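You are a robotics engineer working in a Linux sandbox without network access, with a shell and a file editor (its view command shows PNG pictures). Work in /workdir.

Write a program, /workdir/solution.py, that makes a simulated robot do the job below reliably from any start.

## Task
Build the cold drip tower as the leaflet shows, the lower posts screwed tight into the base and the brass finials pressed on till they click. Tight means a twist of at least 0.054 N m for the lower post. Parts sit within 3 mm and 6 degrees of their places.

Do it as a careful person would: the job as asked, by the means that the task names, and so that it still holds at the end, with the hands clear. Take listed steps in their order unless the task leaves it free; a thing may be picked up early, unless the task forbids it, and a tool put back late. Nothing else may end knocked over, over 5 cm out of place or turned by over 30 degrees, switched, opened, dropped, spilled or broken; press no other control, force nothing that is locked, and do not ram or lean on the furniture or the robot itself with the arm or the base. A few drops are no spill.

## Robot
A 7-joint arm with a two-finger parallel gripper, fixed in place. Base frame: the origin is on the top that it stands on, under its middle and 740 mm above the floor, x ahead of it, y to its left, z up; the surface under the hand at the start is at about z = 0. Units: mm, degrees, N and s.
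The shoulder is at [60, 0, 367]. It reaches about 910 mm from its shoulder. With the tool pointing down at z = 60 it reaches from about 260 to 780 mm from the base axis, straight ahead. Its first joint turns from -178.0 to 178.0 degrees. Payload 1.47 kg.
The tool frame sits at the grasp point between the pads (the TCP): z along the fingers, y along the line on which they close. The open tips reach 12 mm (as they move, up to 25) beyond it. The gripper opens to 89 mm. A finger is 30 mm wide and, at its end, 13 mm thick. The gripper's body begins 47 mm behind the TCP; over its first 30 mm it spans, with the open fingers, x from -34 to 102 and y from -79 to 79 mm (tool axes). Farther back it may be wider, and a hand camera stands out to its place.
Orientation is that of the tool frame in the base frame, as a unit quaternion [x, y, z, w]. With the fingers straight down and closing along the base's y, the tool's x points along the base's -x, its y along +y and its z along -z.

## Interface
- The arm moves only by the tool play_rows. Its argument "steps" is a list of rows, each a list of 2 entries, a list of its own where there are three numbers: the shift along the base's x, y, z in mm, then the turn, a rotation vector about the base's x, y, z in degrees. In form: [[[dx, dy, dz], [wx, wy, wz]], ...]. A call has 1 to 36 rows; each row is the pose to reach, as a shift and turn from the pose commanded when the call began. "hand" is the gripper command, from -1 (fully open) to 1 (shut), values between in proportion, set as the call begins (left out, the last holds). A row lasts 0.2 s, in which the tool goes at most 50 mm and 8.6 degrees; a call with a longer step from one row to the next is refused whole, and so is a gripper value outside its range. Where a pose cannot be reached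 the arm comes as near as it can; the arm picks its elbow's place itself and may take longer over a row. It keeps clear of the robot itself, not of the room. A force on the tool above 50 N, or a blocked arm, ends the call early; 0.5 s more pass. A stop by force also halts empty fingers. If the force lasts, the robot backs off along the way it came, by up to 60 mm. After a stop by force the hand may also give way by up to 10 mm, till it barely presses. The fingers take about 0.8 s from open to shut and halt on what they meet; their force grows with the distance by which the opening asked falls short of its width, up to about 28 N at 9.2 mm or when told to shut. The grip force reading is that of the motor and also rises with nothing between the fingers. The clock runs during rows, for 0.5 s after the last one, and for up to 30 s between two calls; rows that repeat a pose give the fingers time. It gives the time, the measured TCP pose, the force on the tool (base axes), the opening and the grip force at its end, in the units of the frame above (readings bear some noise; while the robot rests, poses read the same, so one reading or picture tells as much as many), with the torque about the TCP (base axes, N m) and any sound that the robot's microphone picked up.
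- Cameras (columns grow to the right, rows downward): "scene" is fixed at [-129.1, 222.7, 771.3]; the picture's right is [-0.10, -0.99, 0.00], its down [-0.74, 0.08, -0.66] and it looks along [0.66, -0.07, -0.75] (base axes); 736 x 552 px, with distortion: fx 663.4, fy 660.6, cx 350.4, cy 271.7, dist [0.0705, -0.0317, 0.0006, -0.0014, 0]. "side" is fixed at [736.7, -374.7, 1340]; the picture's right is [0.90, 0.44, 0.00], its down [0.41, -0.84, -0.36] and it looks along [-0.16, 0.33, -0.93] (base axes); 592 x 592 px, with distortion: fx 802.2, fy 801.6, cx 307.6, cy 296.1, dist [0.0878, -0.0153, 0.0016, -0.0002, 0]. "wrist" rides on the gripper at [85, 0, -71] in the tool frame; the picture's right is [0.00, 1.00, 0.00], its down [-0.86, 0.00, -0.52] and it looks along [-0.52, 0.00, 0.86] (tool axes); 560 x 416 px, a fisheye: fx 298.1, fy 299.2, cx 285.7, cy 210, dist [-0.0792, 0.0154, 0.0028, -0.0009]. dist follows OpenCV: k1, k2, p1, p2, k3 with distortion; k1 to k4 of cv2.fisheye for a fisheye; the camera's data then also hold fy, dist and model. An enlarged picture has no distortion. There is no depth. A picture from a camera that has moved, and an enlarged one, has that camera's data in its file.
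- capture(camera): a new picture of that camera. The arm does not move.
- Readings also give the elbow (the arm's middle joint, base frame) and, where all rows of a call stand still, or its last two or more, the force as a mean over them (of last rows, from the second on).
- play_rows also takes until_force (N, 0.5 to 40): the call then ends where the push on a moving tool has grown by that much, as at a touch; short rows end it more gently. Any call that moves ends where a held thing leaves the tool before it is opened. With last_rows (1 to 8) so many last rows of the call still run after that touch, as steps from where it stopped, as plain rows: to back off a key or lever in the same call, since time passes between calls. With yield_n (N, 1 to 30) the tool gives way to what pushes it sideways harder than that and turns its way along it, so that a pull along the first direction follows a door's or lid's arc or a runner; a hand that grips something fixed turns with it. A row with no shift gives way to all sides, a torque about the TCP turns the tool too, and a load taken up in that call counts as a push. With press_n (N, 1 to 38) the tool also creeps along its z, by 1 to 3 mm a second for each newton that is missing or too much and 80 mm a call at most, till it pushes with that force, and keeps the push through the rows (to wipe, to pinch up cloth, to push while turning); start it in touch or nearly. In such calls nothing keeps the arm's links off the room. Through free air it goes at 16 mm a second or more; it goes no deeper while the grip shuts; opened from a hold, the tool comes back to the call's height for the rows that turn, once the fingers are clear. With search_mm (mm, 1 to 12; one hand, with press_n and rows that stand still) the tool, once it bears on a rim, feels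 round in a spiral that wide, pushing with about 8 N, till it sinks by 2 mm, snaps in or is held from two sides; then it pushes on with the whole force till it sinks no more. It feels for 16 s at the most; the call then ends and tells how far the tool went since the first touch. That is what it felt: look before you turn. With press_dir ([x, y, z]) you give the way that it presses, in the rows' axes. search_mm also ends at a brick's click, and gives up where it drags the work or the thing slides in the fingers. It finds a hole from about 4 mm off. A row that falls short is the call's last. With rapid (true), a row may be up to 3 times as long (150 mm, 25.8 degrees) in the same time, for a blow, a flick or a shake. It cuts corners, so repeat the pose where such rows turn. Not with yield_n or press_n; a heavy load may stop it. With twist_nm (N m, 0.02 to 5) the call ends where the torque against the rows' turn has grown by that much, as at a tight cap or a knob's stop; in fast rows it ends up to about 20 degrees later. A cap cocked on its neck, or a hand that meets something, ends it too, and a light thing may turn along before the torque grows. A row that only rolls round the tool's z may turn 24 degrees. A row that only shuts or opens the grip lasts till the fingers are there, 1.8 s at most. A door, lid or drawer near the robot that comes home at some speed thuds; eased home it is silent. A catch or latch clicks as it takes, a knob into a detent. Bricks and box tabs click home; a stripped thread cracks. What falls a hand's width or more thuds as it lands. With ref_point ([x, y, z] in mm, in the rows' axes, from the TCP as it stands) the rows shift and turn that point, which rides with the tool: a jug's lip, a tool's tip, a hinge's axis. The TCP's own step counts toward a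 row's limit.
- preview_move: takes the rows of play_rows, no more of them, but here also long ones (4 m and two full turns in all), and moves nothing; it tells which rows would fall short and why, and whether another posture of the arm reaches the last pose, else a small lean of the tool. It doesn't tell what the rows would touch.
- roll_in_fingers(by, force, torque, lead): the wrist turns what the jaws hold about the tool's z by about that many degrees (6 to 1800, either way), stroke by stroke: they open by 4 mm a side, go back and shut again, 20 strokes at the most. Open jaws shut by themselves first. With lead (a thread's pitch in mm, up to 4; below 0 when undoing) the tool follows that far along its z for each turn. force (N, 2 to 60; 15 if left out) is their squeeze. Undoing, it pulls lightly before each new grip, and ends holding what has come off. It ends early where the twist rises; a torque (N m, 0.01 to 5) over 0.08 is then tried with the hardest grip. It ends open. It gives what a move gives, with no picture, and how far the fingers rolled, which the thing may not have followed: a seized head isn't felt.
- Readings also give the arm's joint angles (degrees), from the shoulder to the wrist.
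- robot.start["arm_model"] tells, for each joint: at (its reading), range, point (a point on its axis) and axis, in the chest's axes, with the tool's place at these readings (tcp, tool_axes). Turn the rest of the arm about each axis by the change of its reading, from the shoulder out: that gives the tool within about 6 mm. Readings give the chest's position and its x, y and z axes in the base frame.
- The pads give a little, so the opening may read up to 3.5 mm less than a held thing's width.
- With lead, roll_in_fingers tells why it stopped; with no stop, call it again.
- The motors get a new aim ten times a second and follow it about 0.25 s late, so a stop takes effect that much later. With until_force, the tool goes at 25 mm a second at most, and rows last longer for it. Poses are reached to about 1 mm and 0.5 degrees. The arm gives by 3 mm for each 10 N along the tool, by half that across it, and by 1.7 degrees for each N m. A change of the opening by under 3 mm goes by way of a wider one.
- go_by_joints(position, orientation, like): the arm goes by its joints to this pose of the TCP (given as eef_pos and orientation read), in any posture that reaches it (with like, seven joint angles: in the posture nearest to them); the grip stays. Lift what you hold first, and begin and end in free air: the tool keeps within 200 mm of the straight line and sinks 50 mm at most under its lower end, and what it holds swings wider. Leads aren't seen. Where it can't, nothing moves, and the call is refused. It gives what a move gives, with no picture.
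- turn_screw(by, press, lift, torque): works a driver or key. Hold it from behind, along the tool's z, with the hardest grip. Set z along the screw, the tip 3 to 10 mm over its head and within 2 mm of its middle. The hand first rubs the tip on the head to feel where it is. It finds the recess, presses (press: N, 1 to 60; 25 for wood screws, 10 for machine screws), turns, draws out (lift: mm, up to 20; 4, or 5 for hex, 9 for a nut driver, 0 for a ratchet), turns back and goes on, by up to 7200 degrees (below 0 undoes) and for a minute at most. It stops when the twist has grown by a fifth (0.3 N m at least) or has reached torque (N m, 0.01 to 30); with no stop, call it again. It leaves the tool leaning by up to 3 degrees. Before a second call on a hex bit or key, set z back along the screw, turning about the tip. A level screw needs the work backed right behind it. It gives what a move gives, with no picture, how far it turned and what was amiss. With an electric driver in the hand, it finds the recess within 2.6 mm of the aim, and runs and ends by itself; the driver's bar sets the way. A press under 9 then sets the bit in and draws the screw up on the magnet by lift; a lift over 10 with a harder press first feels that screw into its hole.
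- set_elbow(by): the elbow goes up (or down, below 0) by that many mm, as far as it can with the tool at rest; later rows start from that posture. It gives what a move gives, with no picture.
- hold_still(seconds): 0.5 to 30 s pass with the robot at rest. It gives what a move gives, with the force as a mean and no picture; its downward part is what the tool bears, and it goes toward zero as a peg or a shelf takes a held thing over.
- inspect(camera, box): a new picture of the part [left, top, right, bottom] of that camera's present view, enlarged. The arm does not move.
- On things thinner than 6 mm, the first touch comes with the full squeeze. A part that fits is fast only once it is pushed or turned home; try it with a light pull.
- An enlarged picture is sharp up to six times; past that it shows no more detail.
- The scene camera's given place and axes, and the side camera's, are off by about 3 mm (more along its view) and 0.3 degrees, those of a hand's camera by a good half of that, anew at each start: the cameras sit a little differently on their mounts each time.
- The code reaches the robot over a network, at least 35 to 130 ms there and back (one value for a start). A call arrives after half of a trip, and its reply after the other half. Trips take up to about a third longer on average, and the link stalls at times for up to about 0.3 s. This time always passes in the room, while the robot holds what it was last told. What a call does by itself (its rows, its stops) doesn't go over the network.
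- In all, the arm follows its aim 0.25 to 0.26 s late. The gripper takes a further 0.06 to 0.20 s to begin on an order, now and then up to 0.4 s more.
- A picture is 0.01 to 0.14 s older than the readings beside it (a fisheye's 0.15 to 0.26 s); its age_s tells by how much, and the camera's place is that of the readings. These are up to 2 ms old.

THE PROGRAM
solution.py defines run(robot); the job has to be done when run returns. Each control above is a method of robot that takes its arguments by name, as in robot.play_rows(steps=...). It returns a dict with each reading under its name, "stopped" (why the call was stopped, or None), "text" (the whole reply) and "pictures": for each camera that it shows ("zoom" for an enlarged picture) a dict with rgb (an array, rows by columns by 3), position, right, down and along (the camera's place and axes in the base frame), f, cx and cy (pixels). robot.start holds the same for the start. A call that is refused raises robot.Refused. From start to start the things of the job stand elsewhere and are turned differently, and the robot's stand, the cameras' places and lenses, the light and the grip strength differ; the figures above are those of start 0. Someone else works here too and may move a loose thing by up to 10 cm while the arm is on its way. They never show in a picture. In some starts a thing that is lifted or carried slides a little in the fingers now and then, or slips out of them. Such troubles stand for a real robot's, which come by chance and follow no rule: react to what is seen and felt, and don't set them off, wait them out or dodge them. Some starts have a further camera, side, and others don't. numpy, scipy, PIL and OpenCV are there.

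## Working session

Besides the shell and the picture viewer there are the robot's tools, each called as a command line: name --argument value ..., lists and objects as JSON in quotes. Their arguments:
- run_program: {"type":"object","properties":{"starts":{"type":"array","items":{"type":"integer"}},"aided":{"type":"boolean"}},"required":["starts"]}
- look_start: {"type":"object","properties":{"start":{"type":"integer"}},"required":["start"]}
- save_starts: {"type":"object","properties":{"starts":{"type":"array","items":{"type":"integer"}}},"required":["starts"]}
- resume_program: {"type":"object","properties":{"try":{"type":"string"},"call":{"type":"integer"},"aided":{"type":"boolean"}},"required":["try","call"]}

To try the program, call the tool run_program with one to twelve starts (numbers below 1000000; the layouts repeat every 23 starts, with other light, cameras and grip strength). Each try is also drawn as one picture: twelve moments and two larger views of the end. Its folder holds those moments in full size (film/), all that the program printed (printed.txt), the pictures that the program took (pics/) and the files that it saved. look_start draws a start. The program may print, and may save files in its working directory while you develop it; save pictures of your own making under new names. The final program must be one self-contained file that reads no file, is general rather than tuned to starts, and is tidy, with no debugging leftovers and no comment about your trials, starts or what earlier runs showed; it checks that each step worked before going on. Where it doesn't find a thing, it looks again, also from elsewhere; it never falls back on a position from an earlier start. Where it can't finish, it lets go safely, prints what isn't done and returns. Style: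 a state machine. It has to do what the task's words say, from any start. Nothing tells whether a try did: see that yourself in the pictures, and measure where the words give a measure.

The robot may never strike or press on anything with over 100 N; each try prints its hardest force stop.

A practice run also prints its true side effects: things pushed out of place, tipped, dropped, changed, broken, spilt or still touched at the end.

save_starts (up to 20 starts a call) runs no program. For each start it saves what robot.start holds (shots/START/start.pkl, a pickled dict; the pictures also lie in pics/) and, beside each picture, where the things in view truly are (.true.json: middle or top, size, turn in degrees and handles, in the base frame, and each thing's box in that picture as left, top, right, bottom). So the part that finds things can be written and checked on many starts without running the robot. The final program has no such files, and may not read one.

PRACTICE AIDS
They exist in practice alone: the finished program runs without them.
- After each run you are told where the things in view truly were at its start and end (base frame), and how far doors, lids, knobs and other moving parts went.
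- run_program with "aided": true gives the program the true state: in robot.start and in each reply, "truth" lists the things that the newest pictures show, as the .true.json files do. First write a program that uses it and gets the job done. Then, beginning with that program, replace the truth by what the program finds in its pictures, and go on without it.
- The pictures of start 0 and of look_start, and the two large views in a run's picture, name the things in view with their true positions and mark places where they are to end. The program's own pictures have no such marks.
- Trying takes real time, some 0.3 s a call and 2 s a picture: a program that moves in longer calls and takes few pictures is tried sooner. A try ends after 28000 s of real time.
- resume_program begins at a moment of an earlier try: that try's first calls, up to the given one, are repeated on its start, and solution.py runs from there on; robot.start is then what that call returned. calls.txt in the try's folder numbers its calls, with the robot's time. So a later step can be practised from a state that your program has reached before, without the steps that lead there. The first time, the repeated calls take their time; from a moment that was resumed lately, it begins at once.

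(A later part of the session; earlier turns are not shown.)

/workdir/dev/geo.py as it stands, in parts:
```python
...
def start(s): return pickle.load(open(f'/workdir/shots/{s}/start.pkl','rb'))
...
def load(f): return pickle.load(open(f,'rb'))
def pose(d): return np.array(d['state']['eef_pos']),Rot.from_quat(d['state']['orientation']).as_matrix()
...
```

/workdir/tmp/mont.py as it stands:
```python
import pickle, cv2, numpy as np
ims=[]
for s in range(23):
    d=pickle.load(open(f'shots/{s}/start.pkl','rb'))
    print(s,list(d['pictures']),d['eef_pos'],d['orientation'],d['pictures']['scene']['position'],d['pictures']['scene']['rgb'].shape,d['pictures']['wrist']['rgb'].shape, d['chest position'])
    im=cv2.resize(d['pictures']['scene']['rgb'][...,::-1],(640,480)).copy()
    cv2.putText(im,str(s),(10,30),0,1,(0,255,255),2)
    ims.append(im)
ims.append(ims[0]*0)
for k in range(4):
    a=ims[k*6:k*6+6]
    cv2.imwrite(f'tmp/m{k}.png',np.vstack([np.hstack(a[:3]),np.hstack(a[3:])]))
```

```bash
cd /workdir; cat dev/x2.py; cat dev/e4.py; cat dev/geo.py; cat dev/mont.py
```

```text
def tip(o): return 12+np.sqrt(55**2-(35.465-(88.9-o)/2)**2)-42.04
def hand(o): return float(np.clip(1-2*o/88.9,-1,1))
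def bestq(p,R):
    Q,E,W=postures(np.array(p,float),R)
    k=np.argmin(np.abs(Q[:,2])+.5*np.abs(Q[:,4])); return Q[k]
def goto(x,p,R):
    q=bestq(p,R); x.joints(p,R,like=q); return q
def ctr(x,name,near=None):
    T=[t for t in x.truth if t['name']==name]
    if near is not None: T.sort(key=lambda t:np.linalg.norm(np.array(t['centre'][:2])-near[:2]))
    return np.array(T[0]['centre'])
def aim(x,cam,target,above=12,yaw=None):
    d=np.array(target,float)-cam
    if yaw is None: yaw=np.degrees(np.arctan2(cam[1],cam[0]-60))
    e=np.array([np.cos(np.radians(yaw)),np.sin(np.radians(yaw)),0])
    tilt=np.degrees(np.arctan2(d@e,-d[2]))-above+31
    R=toolR(yaw,tilt); return np.array(cam)-R@CAMP,R
def zoomdir(x,name,P,half):
    R=x.R; c=dict(x.r.start['pictures']['wrist']); c['position']=x.p+R@CAMP; c['along']=R@CAMA; c['right']=R[:,1]; c['down']=np.cross(c['along'],c['right'])
    uv=project(c,np.array([P],float))[0]; h=half*c['f']
    return x.zoom(name,[max(0,uv[0]-h),max(0,uv[1]-h),min(560,uv[0]+h),min(416,uv[1]+h)])
def run(robot):
    x=X(robot); x.truth=robot.start['truth']; t0=time.time()
    a=[t for t in x.truth if 'post' in t['name']][0]['yaw']; B=rz(a)
    p=np.array([400,-130,330.]); R=toolR(-20,20)
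    d=x.p.copy(); d[2]=330; x.move(d)
    goto(x,p,R); x.zoom('first',[70,0,490,300])
    for i,(c,t) in enumerate([((400,-10,400),(300,40,12)),((580,-10,400),(540,40,12)),((740,-10,400),(790,40,12)),((720,230,400),(790,200,12)),((540,260,400),(540,190,12)),((330,260,400),(290,190,12))]):
        c=B@np.array(c,float); t=B@np.array(t,float)
        p,R=aim(x,c,t,yaw=a+(0 if i<5 else 30)); goto(x,p,R); zoomdir(x,'sv%d'%i,t,.52)

    if abs(robot.start['eef_pos'][0]-271.7)>1: return
    for n,(tg,half) in dict(base=((540,50,30),85),narrow=((830,11,30),85),wide=((250,11,30),85),lid=((865,184,27),38),water=((638,287,43),55),valve=((659,-38,35),35),upper=((675,193,62),60),lower=((505,193,76),70),finial=((766,108,24),20),grounds=((330,132,44),45),spreader=((310,241,23),35),filter=((218,235,34),35),carafe=((361,-22,46),48),ring1=((390,83,18),30),ring2=((690,83,18),30),ring3=((690,-28,25),30)).items():
        tg=np.array(tg,float); az=np.degrees(np.arctan2(tg[1],tg[0]-60)); r=np.hypot(tg[0]-60,tg[1])
        V=[(az,45),(az-35,62),(az+150,-25)] if r>700 else [(az,0),(az-80,0),(az+150,-15)] if r>330 else [(az,-10),(az-80,0),(az+50,0)]
        if n=='base': V=[(az,0),(az-80,0),(az+80,0),(az+160,-10),(az-160,-10),(az,31),(az,55)]
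        for j,(yaw,tilt) in enumerate(V):
            p,R=x.campose(tg,300 if half>50 else 270,yaw,tilt)
            if n in('base',) and j%2: p[2]-=40
            p[2]=max(p[2],185)
            try:
                goto(x,p,R); zoomdir(x,'c_%s%d'%(n,j),tg,half/np.linalg.norm(tg-x.p-x.R@CAMP))
            except Exception as e: print(n,j,str(e)[:40])
import numpy as np,cv2,pickle,sys
sys.path.insert(0,'/workdir/dev')
from xlib import project
def ray(c,uv):
    uv=np.array(uv,float).reshape(-1,1,2); K=np.array([[c['f'],0,c['cx']],[0,c.get('fy',c['f']),c['cy']],[0,0,1]])
    m=c.get('model')
    xy=(cv2.fisheye.undistortPoints(uv,K,c['dist']) if m=='fisheye' else cv2.undistortPoints(uv,K,c['dist'] if m else None)).reshape(-1,2)
    d=np.c_[xy,np.ones(len(xy))]@np.array([c['right'],c['down'],c['along']])
    return d/np.linalg.norm(d,axis=1)[:,None]
def hit(c,uv,val,ax=2):
    d=ray(c,uv); return c['position']+d*((val-c['position'][ax])/d[:,ax])[:,None]
def start(s): return pickle.load(open(f'/workdir/shots/{s}/start.pkl','rb'))
def ortho(c,z,x0,x1,y0,y1,res=1):
    X,Y=np.meshgrid(np.arange(x0,x1,res),np.arange(y1,y0,-res))
    uv=project(c,np.stack([X,Y,0*X+z],-1)).astype(np.float32)
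    return cv2.remap(c['rgb'],uv[...,0],uv[...,1],cv2.INTER_LINEAR)
from scipy.spatial.transform import Rotation as Rot
def load(f): return pickle.load(open(f,'rb'))
def pose(d): return np.array(d['state']['eef_pos']),Rot.from_quat(d['state']['orientation']).as_matrix()
def rect(c,o,a,b,ra,rb,k,grid=10,gamma=1):
    A,B=np.meshgrid(np.arange(ra[0],ra[1],1/k),np.arange(rb[0],rb[1],1/k))
    uv=project(c,o+A[...,None]*a+B[...,None]*b).astype(np.float32)
    im=cv2.remap(c['rgb'][...,::-1],uv[...,0],uv[...,1],cv2.INTER_CUBIC)
    im=(255*(im/255.)**gamma).astype(np.uint8)
    if grid:
        ov=im.copy()
        for v in range(int(np.ceil(ra[0]/grid))*grid,int(ra[1]),grid):
            x=int(round((v-ra[0])*k)); cv2.line(ov,(x,0),(x,9999),(255,255,0),1); cv2.putText(im,str(v),(x+1,10),0,.35,(0,255,255),1,cv2.LINE_AA);cv2.putText(ov,str(v),(x+1,10),0,.35,(0,255,255),1,cv2.LINE_AA)
        for v in range(int(np.ceil(rb[0]/grid))*grid,int(rb[1]),grid):
            y=int(round((v-rb[0])*k)); cv2.line(ov,(0,y),(9999,y),(255,255,0),1); cv2.putText(im,str(v),(0,y-1),0,.35,(0,255,255),1,cv2.LINE_AA);cv2.putText(ov,str(v),(0,y-1),0,.35,(0,255,255),1,cv2.LINE_AA)
        im=cv2.addWeighted(im,.7,ov,.3,0)
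    return im
def tile(ims,cols,f='/workdir/tmp/m.png'):
    H=max(i.shape[0] for i in ims); W=max(i.shape[1] for i in ims)
    ims=[cv2.copyMakeBorder(i,0,H-i.shape[0],0,W-i.shape[1],0) for i in ims]
    while len(ims)%cols: ims.append(ims[0]*0)
    cv2.imwrite(f,np.vstack([np.hstack(ims[i:i+cols]) for i in range(0,len(ims),cols)]))
def tri(cs,uvs):
    A=np.zeros((3,3)); b=np.zeros(3)
    for c,uv in zip(cs,uvs):
        d=ray(c,uv)[0]; M=np.eye(3)-np.outer(d,d); A+=M; b+=M@c['position']
    return np.linalg.solve(A,b)
import sys,cv2,numpy as np,glob,os
# mont.py cols size files...
cols=int(sys.argv[1]); S=int(sys.argv[2]); ims=[]
for f in sys.argv[3:]:
    im=cv2.imread(f); k=S/max(im.shape[:2]); im=cv2.resize(im,None,fx=k,fy=k,interpolation=cv2.INTER_AREA if k<1 else cv2.INTER_CUBIC)
    cv2.putText(im,os.path.basename(f)[:-4],(4,16),0,.55,(0,255,255),1,cv2.LINE_AA); ims.append(im)
H=max(i.shape[0] for i in ims); W=max(i.shape[1] for i in ims)
ims=[cv2.copyMakeBorder(i,0,H-i.shape[0],0,W-i.shape[1],0) for i in ims]
while len(ims)%cols: ims.append(ims[0]*0)
cv2.imwrite('/workdir/tmp/m.png',np.vstack([np.hstack(ims[i:i+cols]) for i in range(0,len(ims),cols)]))
```

View /workdir/start0/pics/000_scene.png

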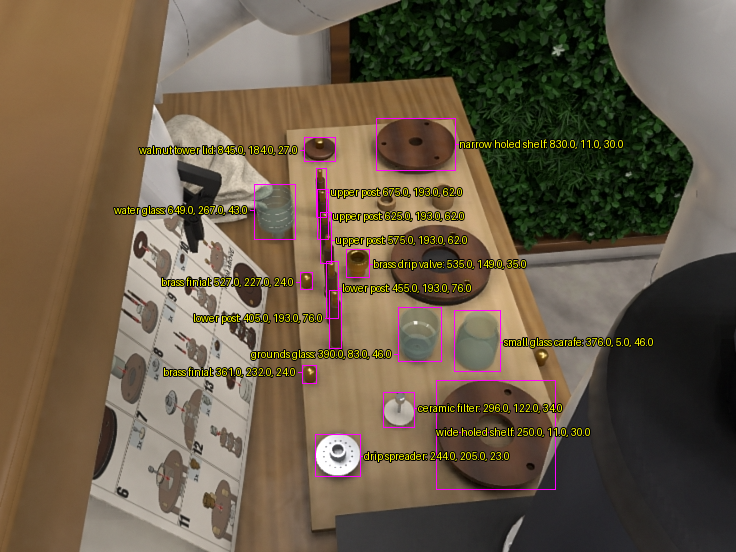

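```bash
cd /workdir; ls runs/010_start21 | tr '\n' ' '; python3 dev/mont.py 3 500 runs/010_start21/c_base{0,1,2,3,5,6}.png
```

```text
c_base0.pkl c_base0.png c_base1.pkl c_base1.png c_base2.pkl c_base2.png c_base3.pkl c_base3.png c_base4.pkl c_base4.png c_base5.pkl c_base5.png c_base6.pkl c_base6.png c_carafe0.pkl c_carafe0.png c_carafe1.pkl c_carafe1.png c_carafe2.pkl c_carafe2.png c_filter0.pkl c_filter0.png c_filter1.pkl c_filter1.png c_filter2.pkl c_filter2.png c_finial0.pkl c_finial0.png c_finial1.pkl c_finial1.png c_finial2.pkl c_finial2.png c_grounds0.pkl c_grounds0.png c_grounds1.pkl c_grounds1.png c_grounds2.pkl c_grounds2.png c_lid0.pkl c_lid0.png c_lid1.pkl c_lid1.png c_lid2.pkl c_lid2.png c_lower0.pkl c_lower0.png c_lower1.pkl c_lower1.png c_lower2.pkl c_lower2.png c_narrow0.pkl c_narrow0.png c_narrow1.pkl c_narrow1.png c_narrow2.pkl c_narrow2.png c_ring10.pkl c_ring10.png c_ring11.pkl c_ring11.png c_ring12.pkl c_ring12.png c_ring20.pkl c_ring20.png c_ring21.pkl c_ring21.png c_ring22.pkl c_ring22.png c_ring30.pkl c_ring30.png c_ring31.pkl c_ring31.png c_ring32.pkl c_ring32.png c_spreader0.pkl c_spreader0.png c_spreader1.pkl c_spreader1.png c_spreader2.pkl c_spreader2.png c_upper1.pkl c_upper1.png c_upper2.pkl c_upper2.png c_valve0.pkl c_valve0.png c_valve1.pkl c_valve1.png c_valve2.pkl c_valve2.png c_water0.pkl c_water0.png c_water1.pkl c_water1.png c_water2.pkl c_water2.png c_wide0.pkl c_wide0.png c_wide1.pkl c_wide1.png c_wide2.pkl c_wide2.png calls.txt film film.png first.pkl first.png pics printed.txt solution.py sv0.pkl sv0.png sv1.pkl sv1.png sv2.pkl sv2.png sv3.pkl sv3.png sv4.pkl sv4.png sv5.pkl sv5.png 
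```

View /workdir/tmp/m.png

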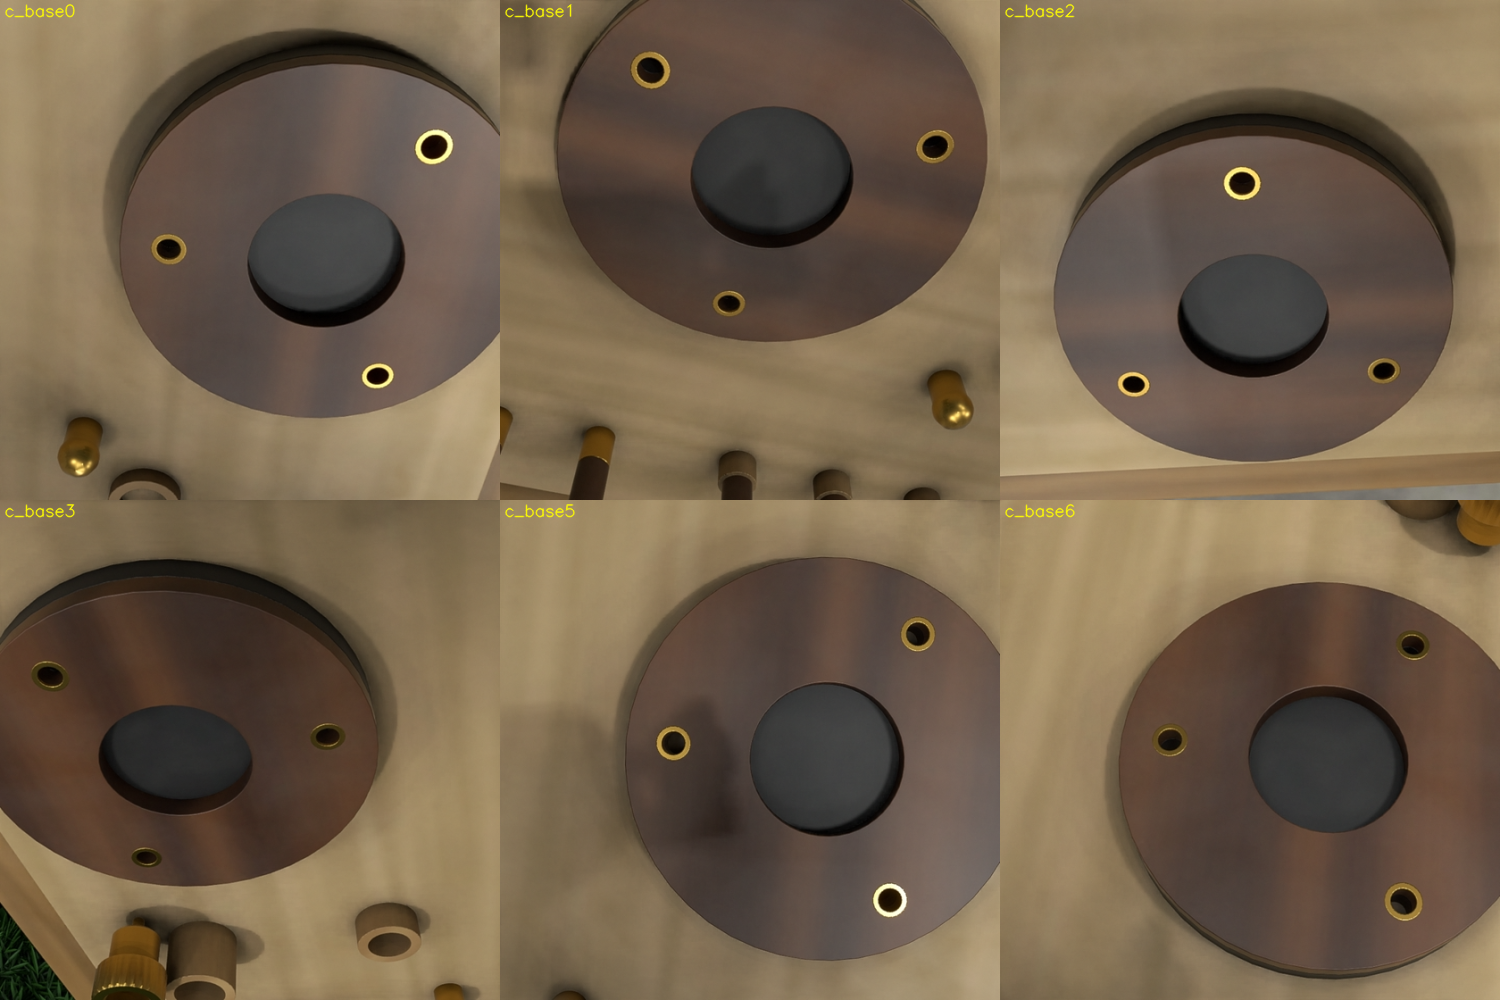

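```bash
cd /workdir; python3 dev/mont.py 6 320 runs/010_start21/c_{narrow,wide,lid,water,valve,lower,finial,grounds}{0,1,2}.png; cp tmp/m.png tmp/m1.png;  python3 dev/mont.py 6 320 runs/010_start21/c_{spreader,filter,carafe,ring1,ring2,ring3}{0,1,2}.png runs/010_start21/c_upper{1,2}.png
```

```text
(no output)
```

View /workdir/tmp/m1.png

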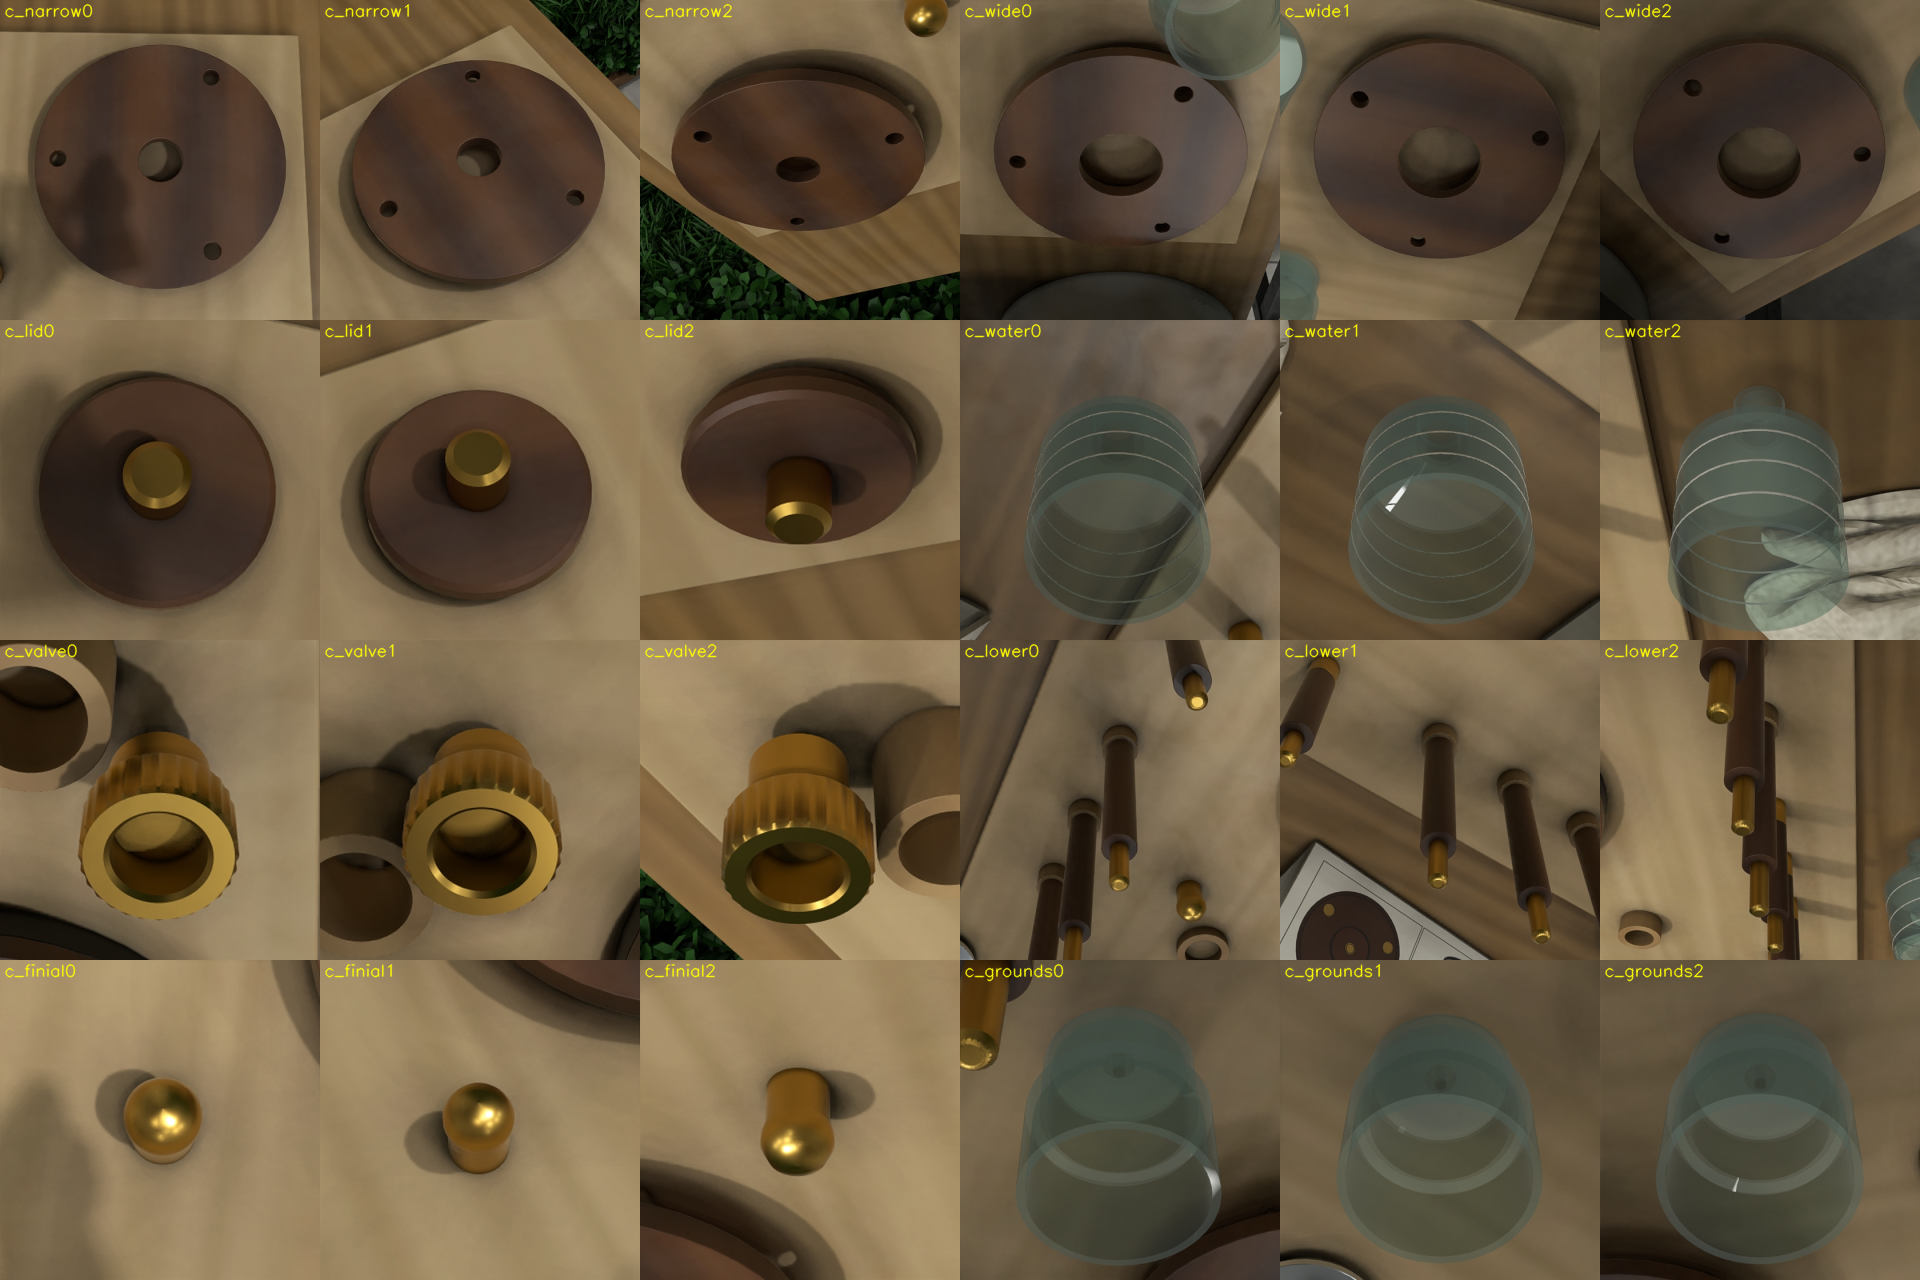

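View /workdir/tmp/m.png

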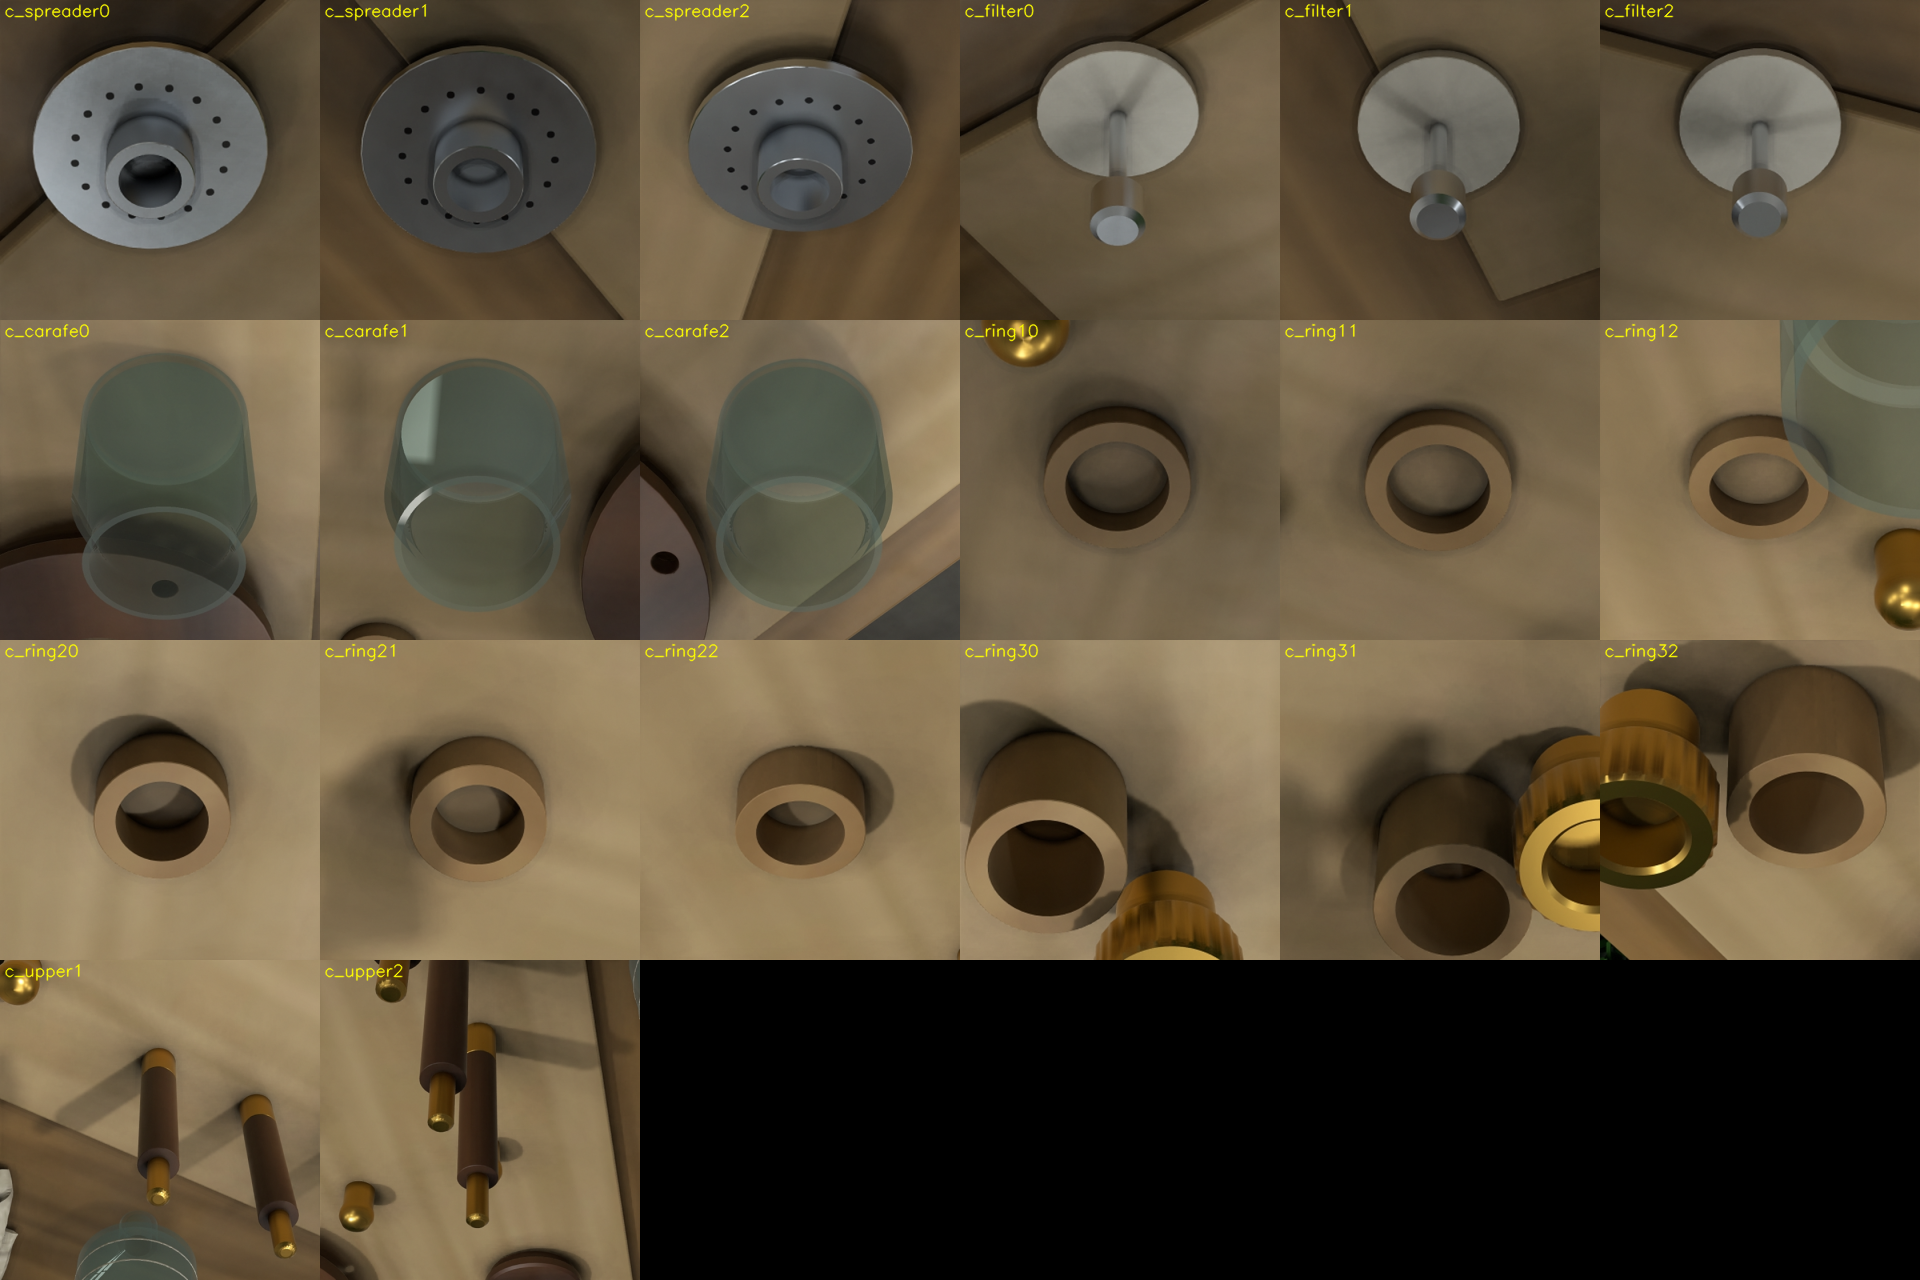

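```bash
cd /workdir; python3 - <<'E'
import sys; sys.path.insert(0,'dev')
from geo import *
d=load('runs/010_start21/c_base0.pkl')
print({k:v for k,v in d['pic'].items() if k!='rgb'}); print(d['state'])
for t in d['truth']: print(t)
p,R=pose(d); c=d['pic']
print(R.T@(c['position']-p),R.T@c['along'],R.T@c['right'])
s=start(21); print(s.keys()); print({k:v for k,v in s['pictures']['wrist'].items() if k!='rgb'})
import json
print(open('shots/21/pics/000_scene.true.json').read()[:3000] if __import__('os').path.exists('shots/21/pics/000_scene.true.json') else __import__('os').listdir('shots/21/pics'))
E
cat runs/010_start21/printed.txt | tail -30
```

```text
{'position': array([694.1,  67.4, 286. ]), 'right': array([ 0.11, -0.99,  0.  ]), 'down': array([-0.85, -0.09,  0.52]), 'along': array([-0.52, -0.06, -0.85]), 'f': 914.9, 'cx': 278.7, 'cy': 281.5, 'age_s': 0.192}
{'stopped': None, 'text': 'time_s: 16.7\neef_pos: [609.0, 58.0, 215.7]\norientation: [0.999, 0.053, 0.0, 0.001]\nft_force: [-0.1, 0.8, 0.8]\ntorque: [0.01, -0.04, -0.01]\nopening: 88.5\ngripper_force: 0.1\njoint angles: [5.8, 22.6, 0.3, 106.3, -0.3, 51.1, 0.2]\nelbow: [220.3, 17.3, 618.1]\nchest position: [-0.1, -0.1, 366.8]\nchest axes: [[1.0, 0.0, 0.0], [0.0, 1.0, 0.0], [0.0, 0.0, 1.0]]', 'time_s': 16.7, 'eef_pos': [609.0, 58.0, 215.7], 'orientation': [0.999, 0.053, 0.0, 0.001], 'ft_force': [-0.1, 0.8, 0.8], 'torque': [0.01, -0.04, -0.01], 'opening': 88.5, 'gripper_force': 0.1, 'joint angles': [5.8, 22.6, 0.3, 106.3, -0.3, 51.1, 0.2], 'elbow': [220.3, 17.3, 618.1], 'chest position': [-0.1, -0.1, 366.8], 'chest axes': [[1.0, 0.0, 0.0], [0.0, 1.0, 0.0], [0.0, 0.0, 1.0]], 'truth': [{'name': 'upper post', 'centre': [575.0, 193.0, 62.0], 'size': [15.0, 15.0, 100.0], 'yaw': 0.0, 'tilt': 0, 'foot_top_z': [12.0, 112.0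]}, {'name': 'upper post', 'centre': [625.0, 193.0, 62.0], 'size': [15.0, 15.0, 100.0], 'yaw': 0.0, 'tilt': 0, 'foot_top_z': [12.0, 112.0]}, {'name': 'upper post', 'centre': [675.0, 193.0, 62.0], 'size': [15.0, 15.0, 100.0], 'yaw': 0.0, 'tilt': 0, 'foot_top_z': [12.0, 112.0]}, {'name': 'wide holed shelf', 'centre': [250.0, 11.0, 30.0], 'size': [142.0, 142.0, 8.0], 'yaw': 0.0, 'tilt': 0, 'foot_top_z': [26.0, 34.0]}, {'name': 'narrow holed shelf', 'centre': [830.0, 11.0, 30.0], 'size': [142.0, 142.0, 8.0], 'yaw': 0.0, 'tilt': 0, 'foot_top_z': [26.0, 34.0]}, {'name': 'small glass carafe', 'centre': [361.0, -22.0, 46.0], 'size': [56.0, 56.0, 68.0], 'yaw': 0.0, 'tilt': 0, 'foot_top_z': [12.0, 80.0]}, {'name': 'grounds glass', 'centre': [330.0, 132.0, 44.0], 'size': [54.0, 54.0, 63.0], 'yaw': -73.0, 'tilt': 0, 'foot_top_z': [12.0, 75.0]}, {'name': 'ceramic filter', 'centre': [218.0, 235.0, 34.0], 'size': [39.0, 39.0, 44.0], 'yaw': 120.0, 'tilt': 0, 'foot_top_z': [12.0, 56.0]}, {'name': 'drip spreader', 'centre': [310.0, 241.0, 23.0], 'size': [54.0, 54.0, 21.0], 'yaw': 97.0, 'tilt': 0, 'foot_top_z': [12.0, 33.0]}, {'name': 'brass drip valve', 'centre': [659.0, -38.0, 35.0], 'size': [34.0, 34.0, 46.0], 'yaw': 106.0, 'tilt': 0, 'foot_top_z': [12.0, 58.0]}, {'name': 'water glass', 'centre': [638.0, 287.0, 43.0], 'size': [58.0, 58.0, 86.0], 'yaw': -157.0, 'tilt': 0, 'foot_top_z': [0.0, 86.0]}, {'name': 'walnut tower lid', 'centre': [865.0, 184.0, 27.0], 'size': [58.0, 58.0, 29.0], 'yaw': -94.0, 'tilt': 0, 'foot_top_z': [12.0, 41.0]}, {'name': 'lower post', 'centre': [405.0, 193.0, 76.0], 'size': [15.0, 15.0, 123.0], 'yaw': 0.0, 'tilt': 0, 'foot_top_z': [14.0, 137.0]}, {'name': 'brass finial', 'centre': [766.0, 108.0, 24.0], 'size': [18.0, 18.0, 24.0], 'yaw': -70.0, 'tilt': 0, 'foot_top_z':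 [12.0, 36.0]}, {'name': 'lower post', 'centre': [455.0, 193.0, 76.0], 'size': [15.0, 15.0, 123.0], 'yaw': 0.0, 'tilt': 0, 'foot_top_z': [14.0, 137.0]}, {'name': 'brass finial', 'centre': [428.0, 112.0, 24.0], 'size': [18.0, 18.0, 24.0], 'yaw': -57.0, 'tilt': 0, 'foot_top_z': [12.0, 36.0]}]}
{'name': 'upper post', 'centre': [575.0, 193.0, 62.0], 'size': [15.0, 15.0, 100.0], 'yaw': 0.0, 'tilt': 0, 'foot_top_z': [12.0, 112.0]}
{'name': 'upper post', 'centre': [625.0, 193.0, 62.0], 'size': [15.0, 15.0, 100.0], 'yaw': 0.0, 'tilt': 0, 'foot_top_z': [12.0, 112.0]}
{'name': 'upper post', 'centre': [675.0, 193.0, 62.0], 'size': [15.0, 15.0, 100.0], 'yaw': 0.0, 'tilt': 0, 'foot_top_z': [12.0, 112.0]}
{'name': 'wide holed shelf', 'centre': [250.0, 11.0, 30.0], 'size': [142.0, 142.0, 8.0], 'yaw': 0.0, 'tilt': 0, 'foot_top_z': [26.0, 34.0]}
{'name': 'narrow holed shelf', 'centre': [830.0, 11.0, 30.0], 'size': [142.0, 142.0, 8.0], 'yaw': 0.0, 'tilt': 0, 'foot_top_z': [26.0, 34.0]}
{'name': 'small glass carafe', 'centre': [361.0, -22.0, 46.0], 'size': [56.0, 56.0, 68.0], 'yaw': 0.0, 'tilt': 0, 'foot_top_z': [12.0, 80.0]}
{'name': 'grounds glass', 'centre': [330.0, 132.0, 44.0], 'size': [54.0, 54.0, 63.0], 'yaw': -73.0, 'tilt': 0, 'foot_top_z': [12.0, 75.0]}
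{'name': 'ceramic filter', 'centre': [218.0, 235.0, 34.0], 'size': [39.0, 39.0, 44.0], 'yaw': 120.0, 'tilt': 0, 'foot_top_z': [12.0, 56.0]}
{'name': 'drip spreader', 'centre': [310.0, 241.0, 23.0], 'size': [54.0, 54.0, 21.0], 'yaw': 97.0, 'tilt': 0, 'foot_top_z': [12.0, 33.0]}
{'name': 'brass drip valve', 'centre': [659.0, -38.0, 35.0], 'size': [34.0, 34.0, 46.0], 'yaw': 106.0, 'tilt': 0, 'foot_top_z': [12.0, 58.0]}
{'name': 'water glass', 'centre': [638.0, 287.0, 43.0], 'size': [58.0, 58.0, 86.0], 'yaw': -157.0, 'tilt': 0, 'foot_top_z': [0.0, 86.0]}
{'name': 'walnut tower lid', 'centre': [865.0, 184.0, 27.0], 'size': [58.0, 58.0, 29.0], 'yaw': -94.0, 'tilt': 0, 'foot_top_z': [12.0, 41.0]}
{'name': 'lower post', 'centre': [405.0, 193.0, 76.0], 'size': [15.0, 15.0, 123.0], 'yaw': 0.0, 'tilt': 0, 'foot_top_z': [14.0, 137.0]}
{'name': 'brass finial', 'centre': [766.0, 108.0, 24.0], 'size': [18.0, 18.0, 24.0], 'yaw': -70.0, 'tilt': 0, 'foot_top_z': [12.0, 36.0]}
{'name': 'lower post', 'centre': [455.0, 193.0, 76.0], 'size': [15.0, 15.0, 123.0], 'yaw': 0.0, 'tilt': 0, 'foot_top_z': [14.0, 137.0]}
{'name': 'brass finial', 'centre': [428.0, 112.0, 24.0], 'size': [18.0, 18.0, 24.0], 'yaw': -57.0, 'tilt': 0, 'foot_top_z': [12.0, 36.0]}
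[ 85.61  -0.2  -70.31] [-0.52  0.    0.85] [ 0.  1. -0.]
dict_keys(['stopped', 'text', 'time_s', 'eef_pos', 'orientation', 'ft_force', 'torque', 'opening', 'gripper_force', 'joint angles', 'elbow', 'chest position', 'chest axes', 'pictures', 'arm_model'])
{'position': array([186.7, 361.7, 323.3]), 'right': array([-0.,  1.,  0.]), 'down': array([ 0.86, -0.  ,  0.52]), 'along': array([ 0.52,  0.  , -0.86]), 'f': 298.1, 'cx': 285.7, 'cy': 210.0, 'fy': 299.2, 'dist': array([-0.08,  0.02,  0.  , -0.  ]), 'model': 'fisheye', 'age_s': 0.206}
{"time_s": 0.0, "things": [{"name": "upper post", "centre": [575.0, 193.0, 62.0], "size": [15.0, 15.0, 100.0], "yaw": 0.0, "tilt": 0, "foot_top_z": [12.0, 112.0], "box": [416, 240, 427, 274]}, {"name": "upper post", "centre": [625.0, 193.0, 62.0], "size": [15.0, 15.0, 100.0], "yaw": 0.0, "tilt": 0, "foot_top_z": [12.0, 112.0], "box": [433, 257, 446, 291]}, {"name": "upper post", "centre": [675.0, 193.0, 62.0], "size": [15.0, 15.0, 100.0], "yaw": 0.0, "tilt": 0, "foot_top_z": [12.0, 112.0], "box": [451, 275, 466, 308]}, {"name": "wide holed shelf", "centre": [250.0, 11.0, 30.0], "size": [142.0, 142.0, 8.0], "yaw": 0.0, "tilt": 0, "foot_top_z": [26.0, 34.0], "box": [214, 186, 283, 241]}, {"name": "narrow holed shelf", "centre": [830.0, 11.0, 30.0], "size": [142.0, 142.0, 8.0], "yaw": 0.0, "tilt": 0, "foot_top_z": [26.0, 34.0], "box": [403, 381, 491, 470]}, {"name": "small glass carafe", "centre": [361.0, -22.0, 46.0], "size": [56.0, 56.0, 68.0], "yaw": 0.0, "tilt": 0, "foot_top_z": [12.0, 80.0], "box": [250, 230, 282, 271]}, {"name": "grounds glass", "centre": [330.0, 132.0, 44.0], "size": [54.0, 54.0, 63.0], "yaw": -73.0, "tilt": 0, "foot_top_z": [12.0, 75.0], "box": [304, 183, 331, 219]}, {"name": "ceramic filter", "centre": [218.0, 235.0,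 34.0], "size": [39.0, 39.0, 44.0], "yaw": 120.0, "tilt": 0, "foot_top_z": [12.0, 56.0], "box": [316, 145, 333, 166]}, {"name": "drip spreader", "centre": [310.0, 241.0, 23.0], "size": [54.0, 54.0, 21.0], "yaw": 97.0, "tilt": 0, "foot_top_z": [12.0, 33.0], "box": [340, 171, 364, 190]}, {"name": "brass drip valve", "centre": [659.0, -38.0, 35.0], "size": [34.0, 34.0, 46.0], "yaw": 106.0, "tilt": 0, "foot_top_z": [12.0, 58.0], "box": [346, 351, 366, 374]}, {"name": "water glass", "centre": [638.0, 287.0, 43.0], "size": [58.0, 58.0, 86.0], "yaw": -157.0, "tilt": 0, "foot_top_z": [0.0, 86.0], "box": [463, 232, 499, 273]}, {"name": "walnut tower lid", "centre": [865.0, 184.0, 27.0], "size": [58.0, 58.0, 29.0], "yaw": -94.0, "tilt": 0, "foot_top_z": [12.0, 41.0], "box": [514, 362, 550, 395]}, {"name": "lower post", "centre": [405.0, 193.0, 76.0], "size": [15.0, 15.0, 123.0], "yaw": 0.0, "tilt": 0, "foot_top_z": [14.0, 137.0], "box": [360, 178, 369, 218]}, {"name": "brass finial", "centre": [766.0, 108.0, 24.0], "size": [18.0, 18.0, 24.0], "yaw": -70.0, "tilt": 0, "foot_top_z": [12.0, 36.0], "box": [454, 356, 465, 369]}, {"name": "lower post", "centre": [455.0, 193.0, 76.0], "size": [15.0, 15.0, 123.0], "yaw": 0.0, "tilt": 0, "foot_top_z": [14.0, 137.0], "box": [376, 193, 385, 233]}, {"name": "brass finial", "centre": [428.0, 112.0, 24.0], "size": [18.0, 18.0, 24.0], "yaw": -57.0, "tilt": 0, "foot_top_z": [12.0, 36.0], "box": [336, 236, 345, 249]}]}
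upper 0 attempt to get argmin of an empty sequen
```

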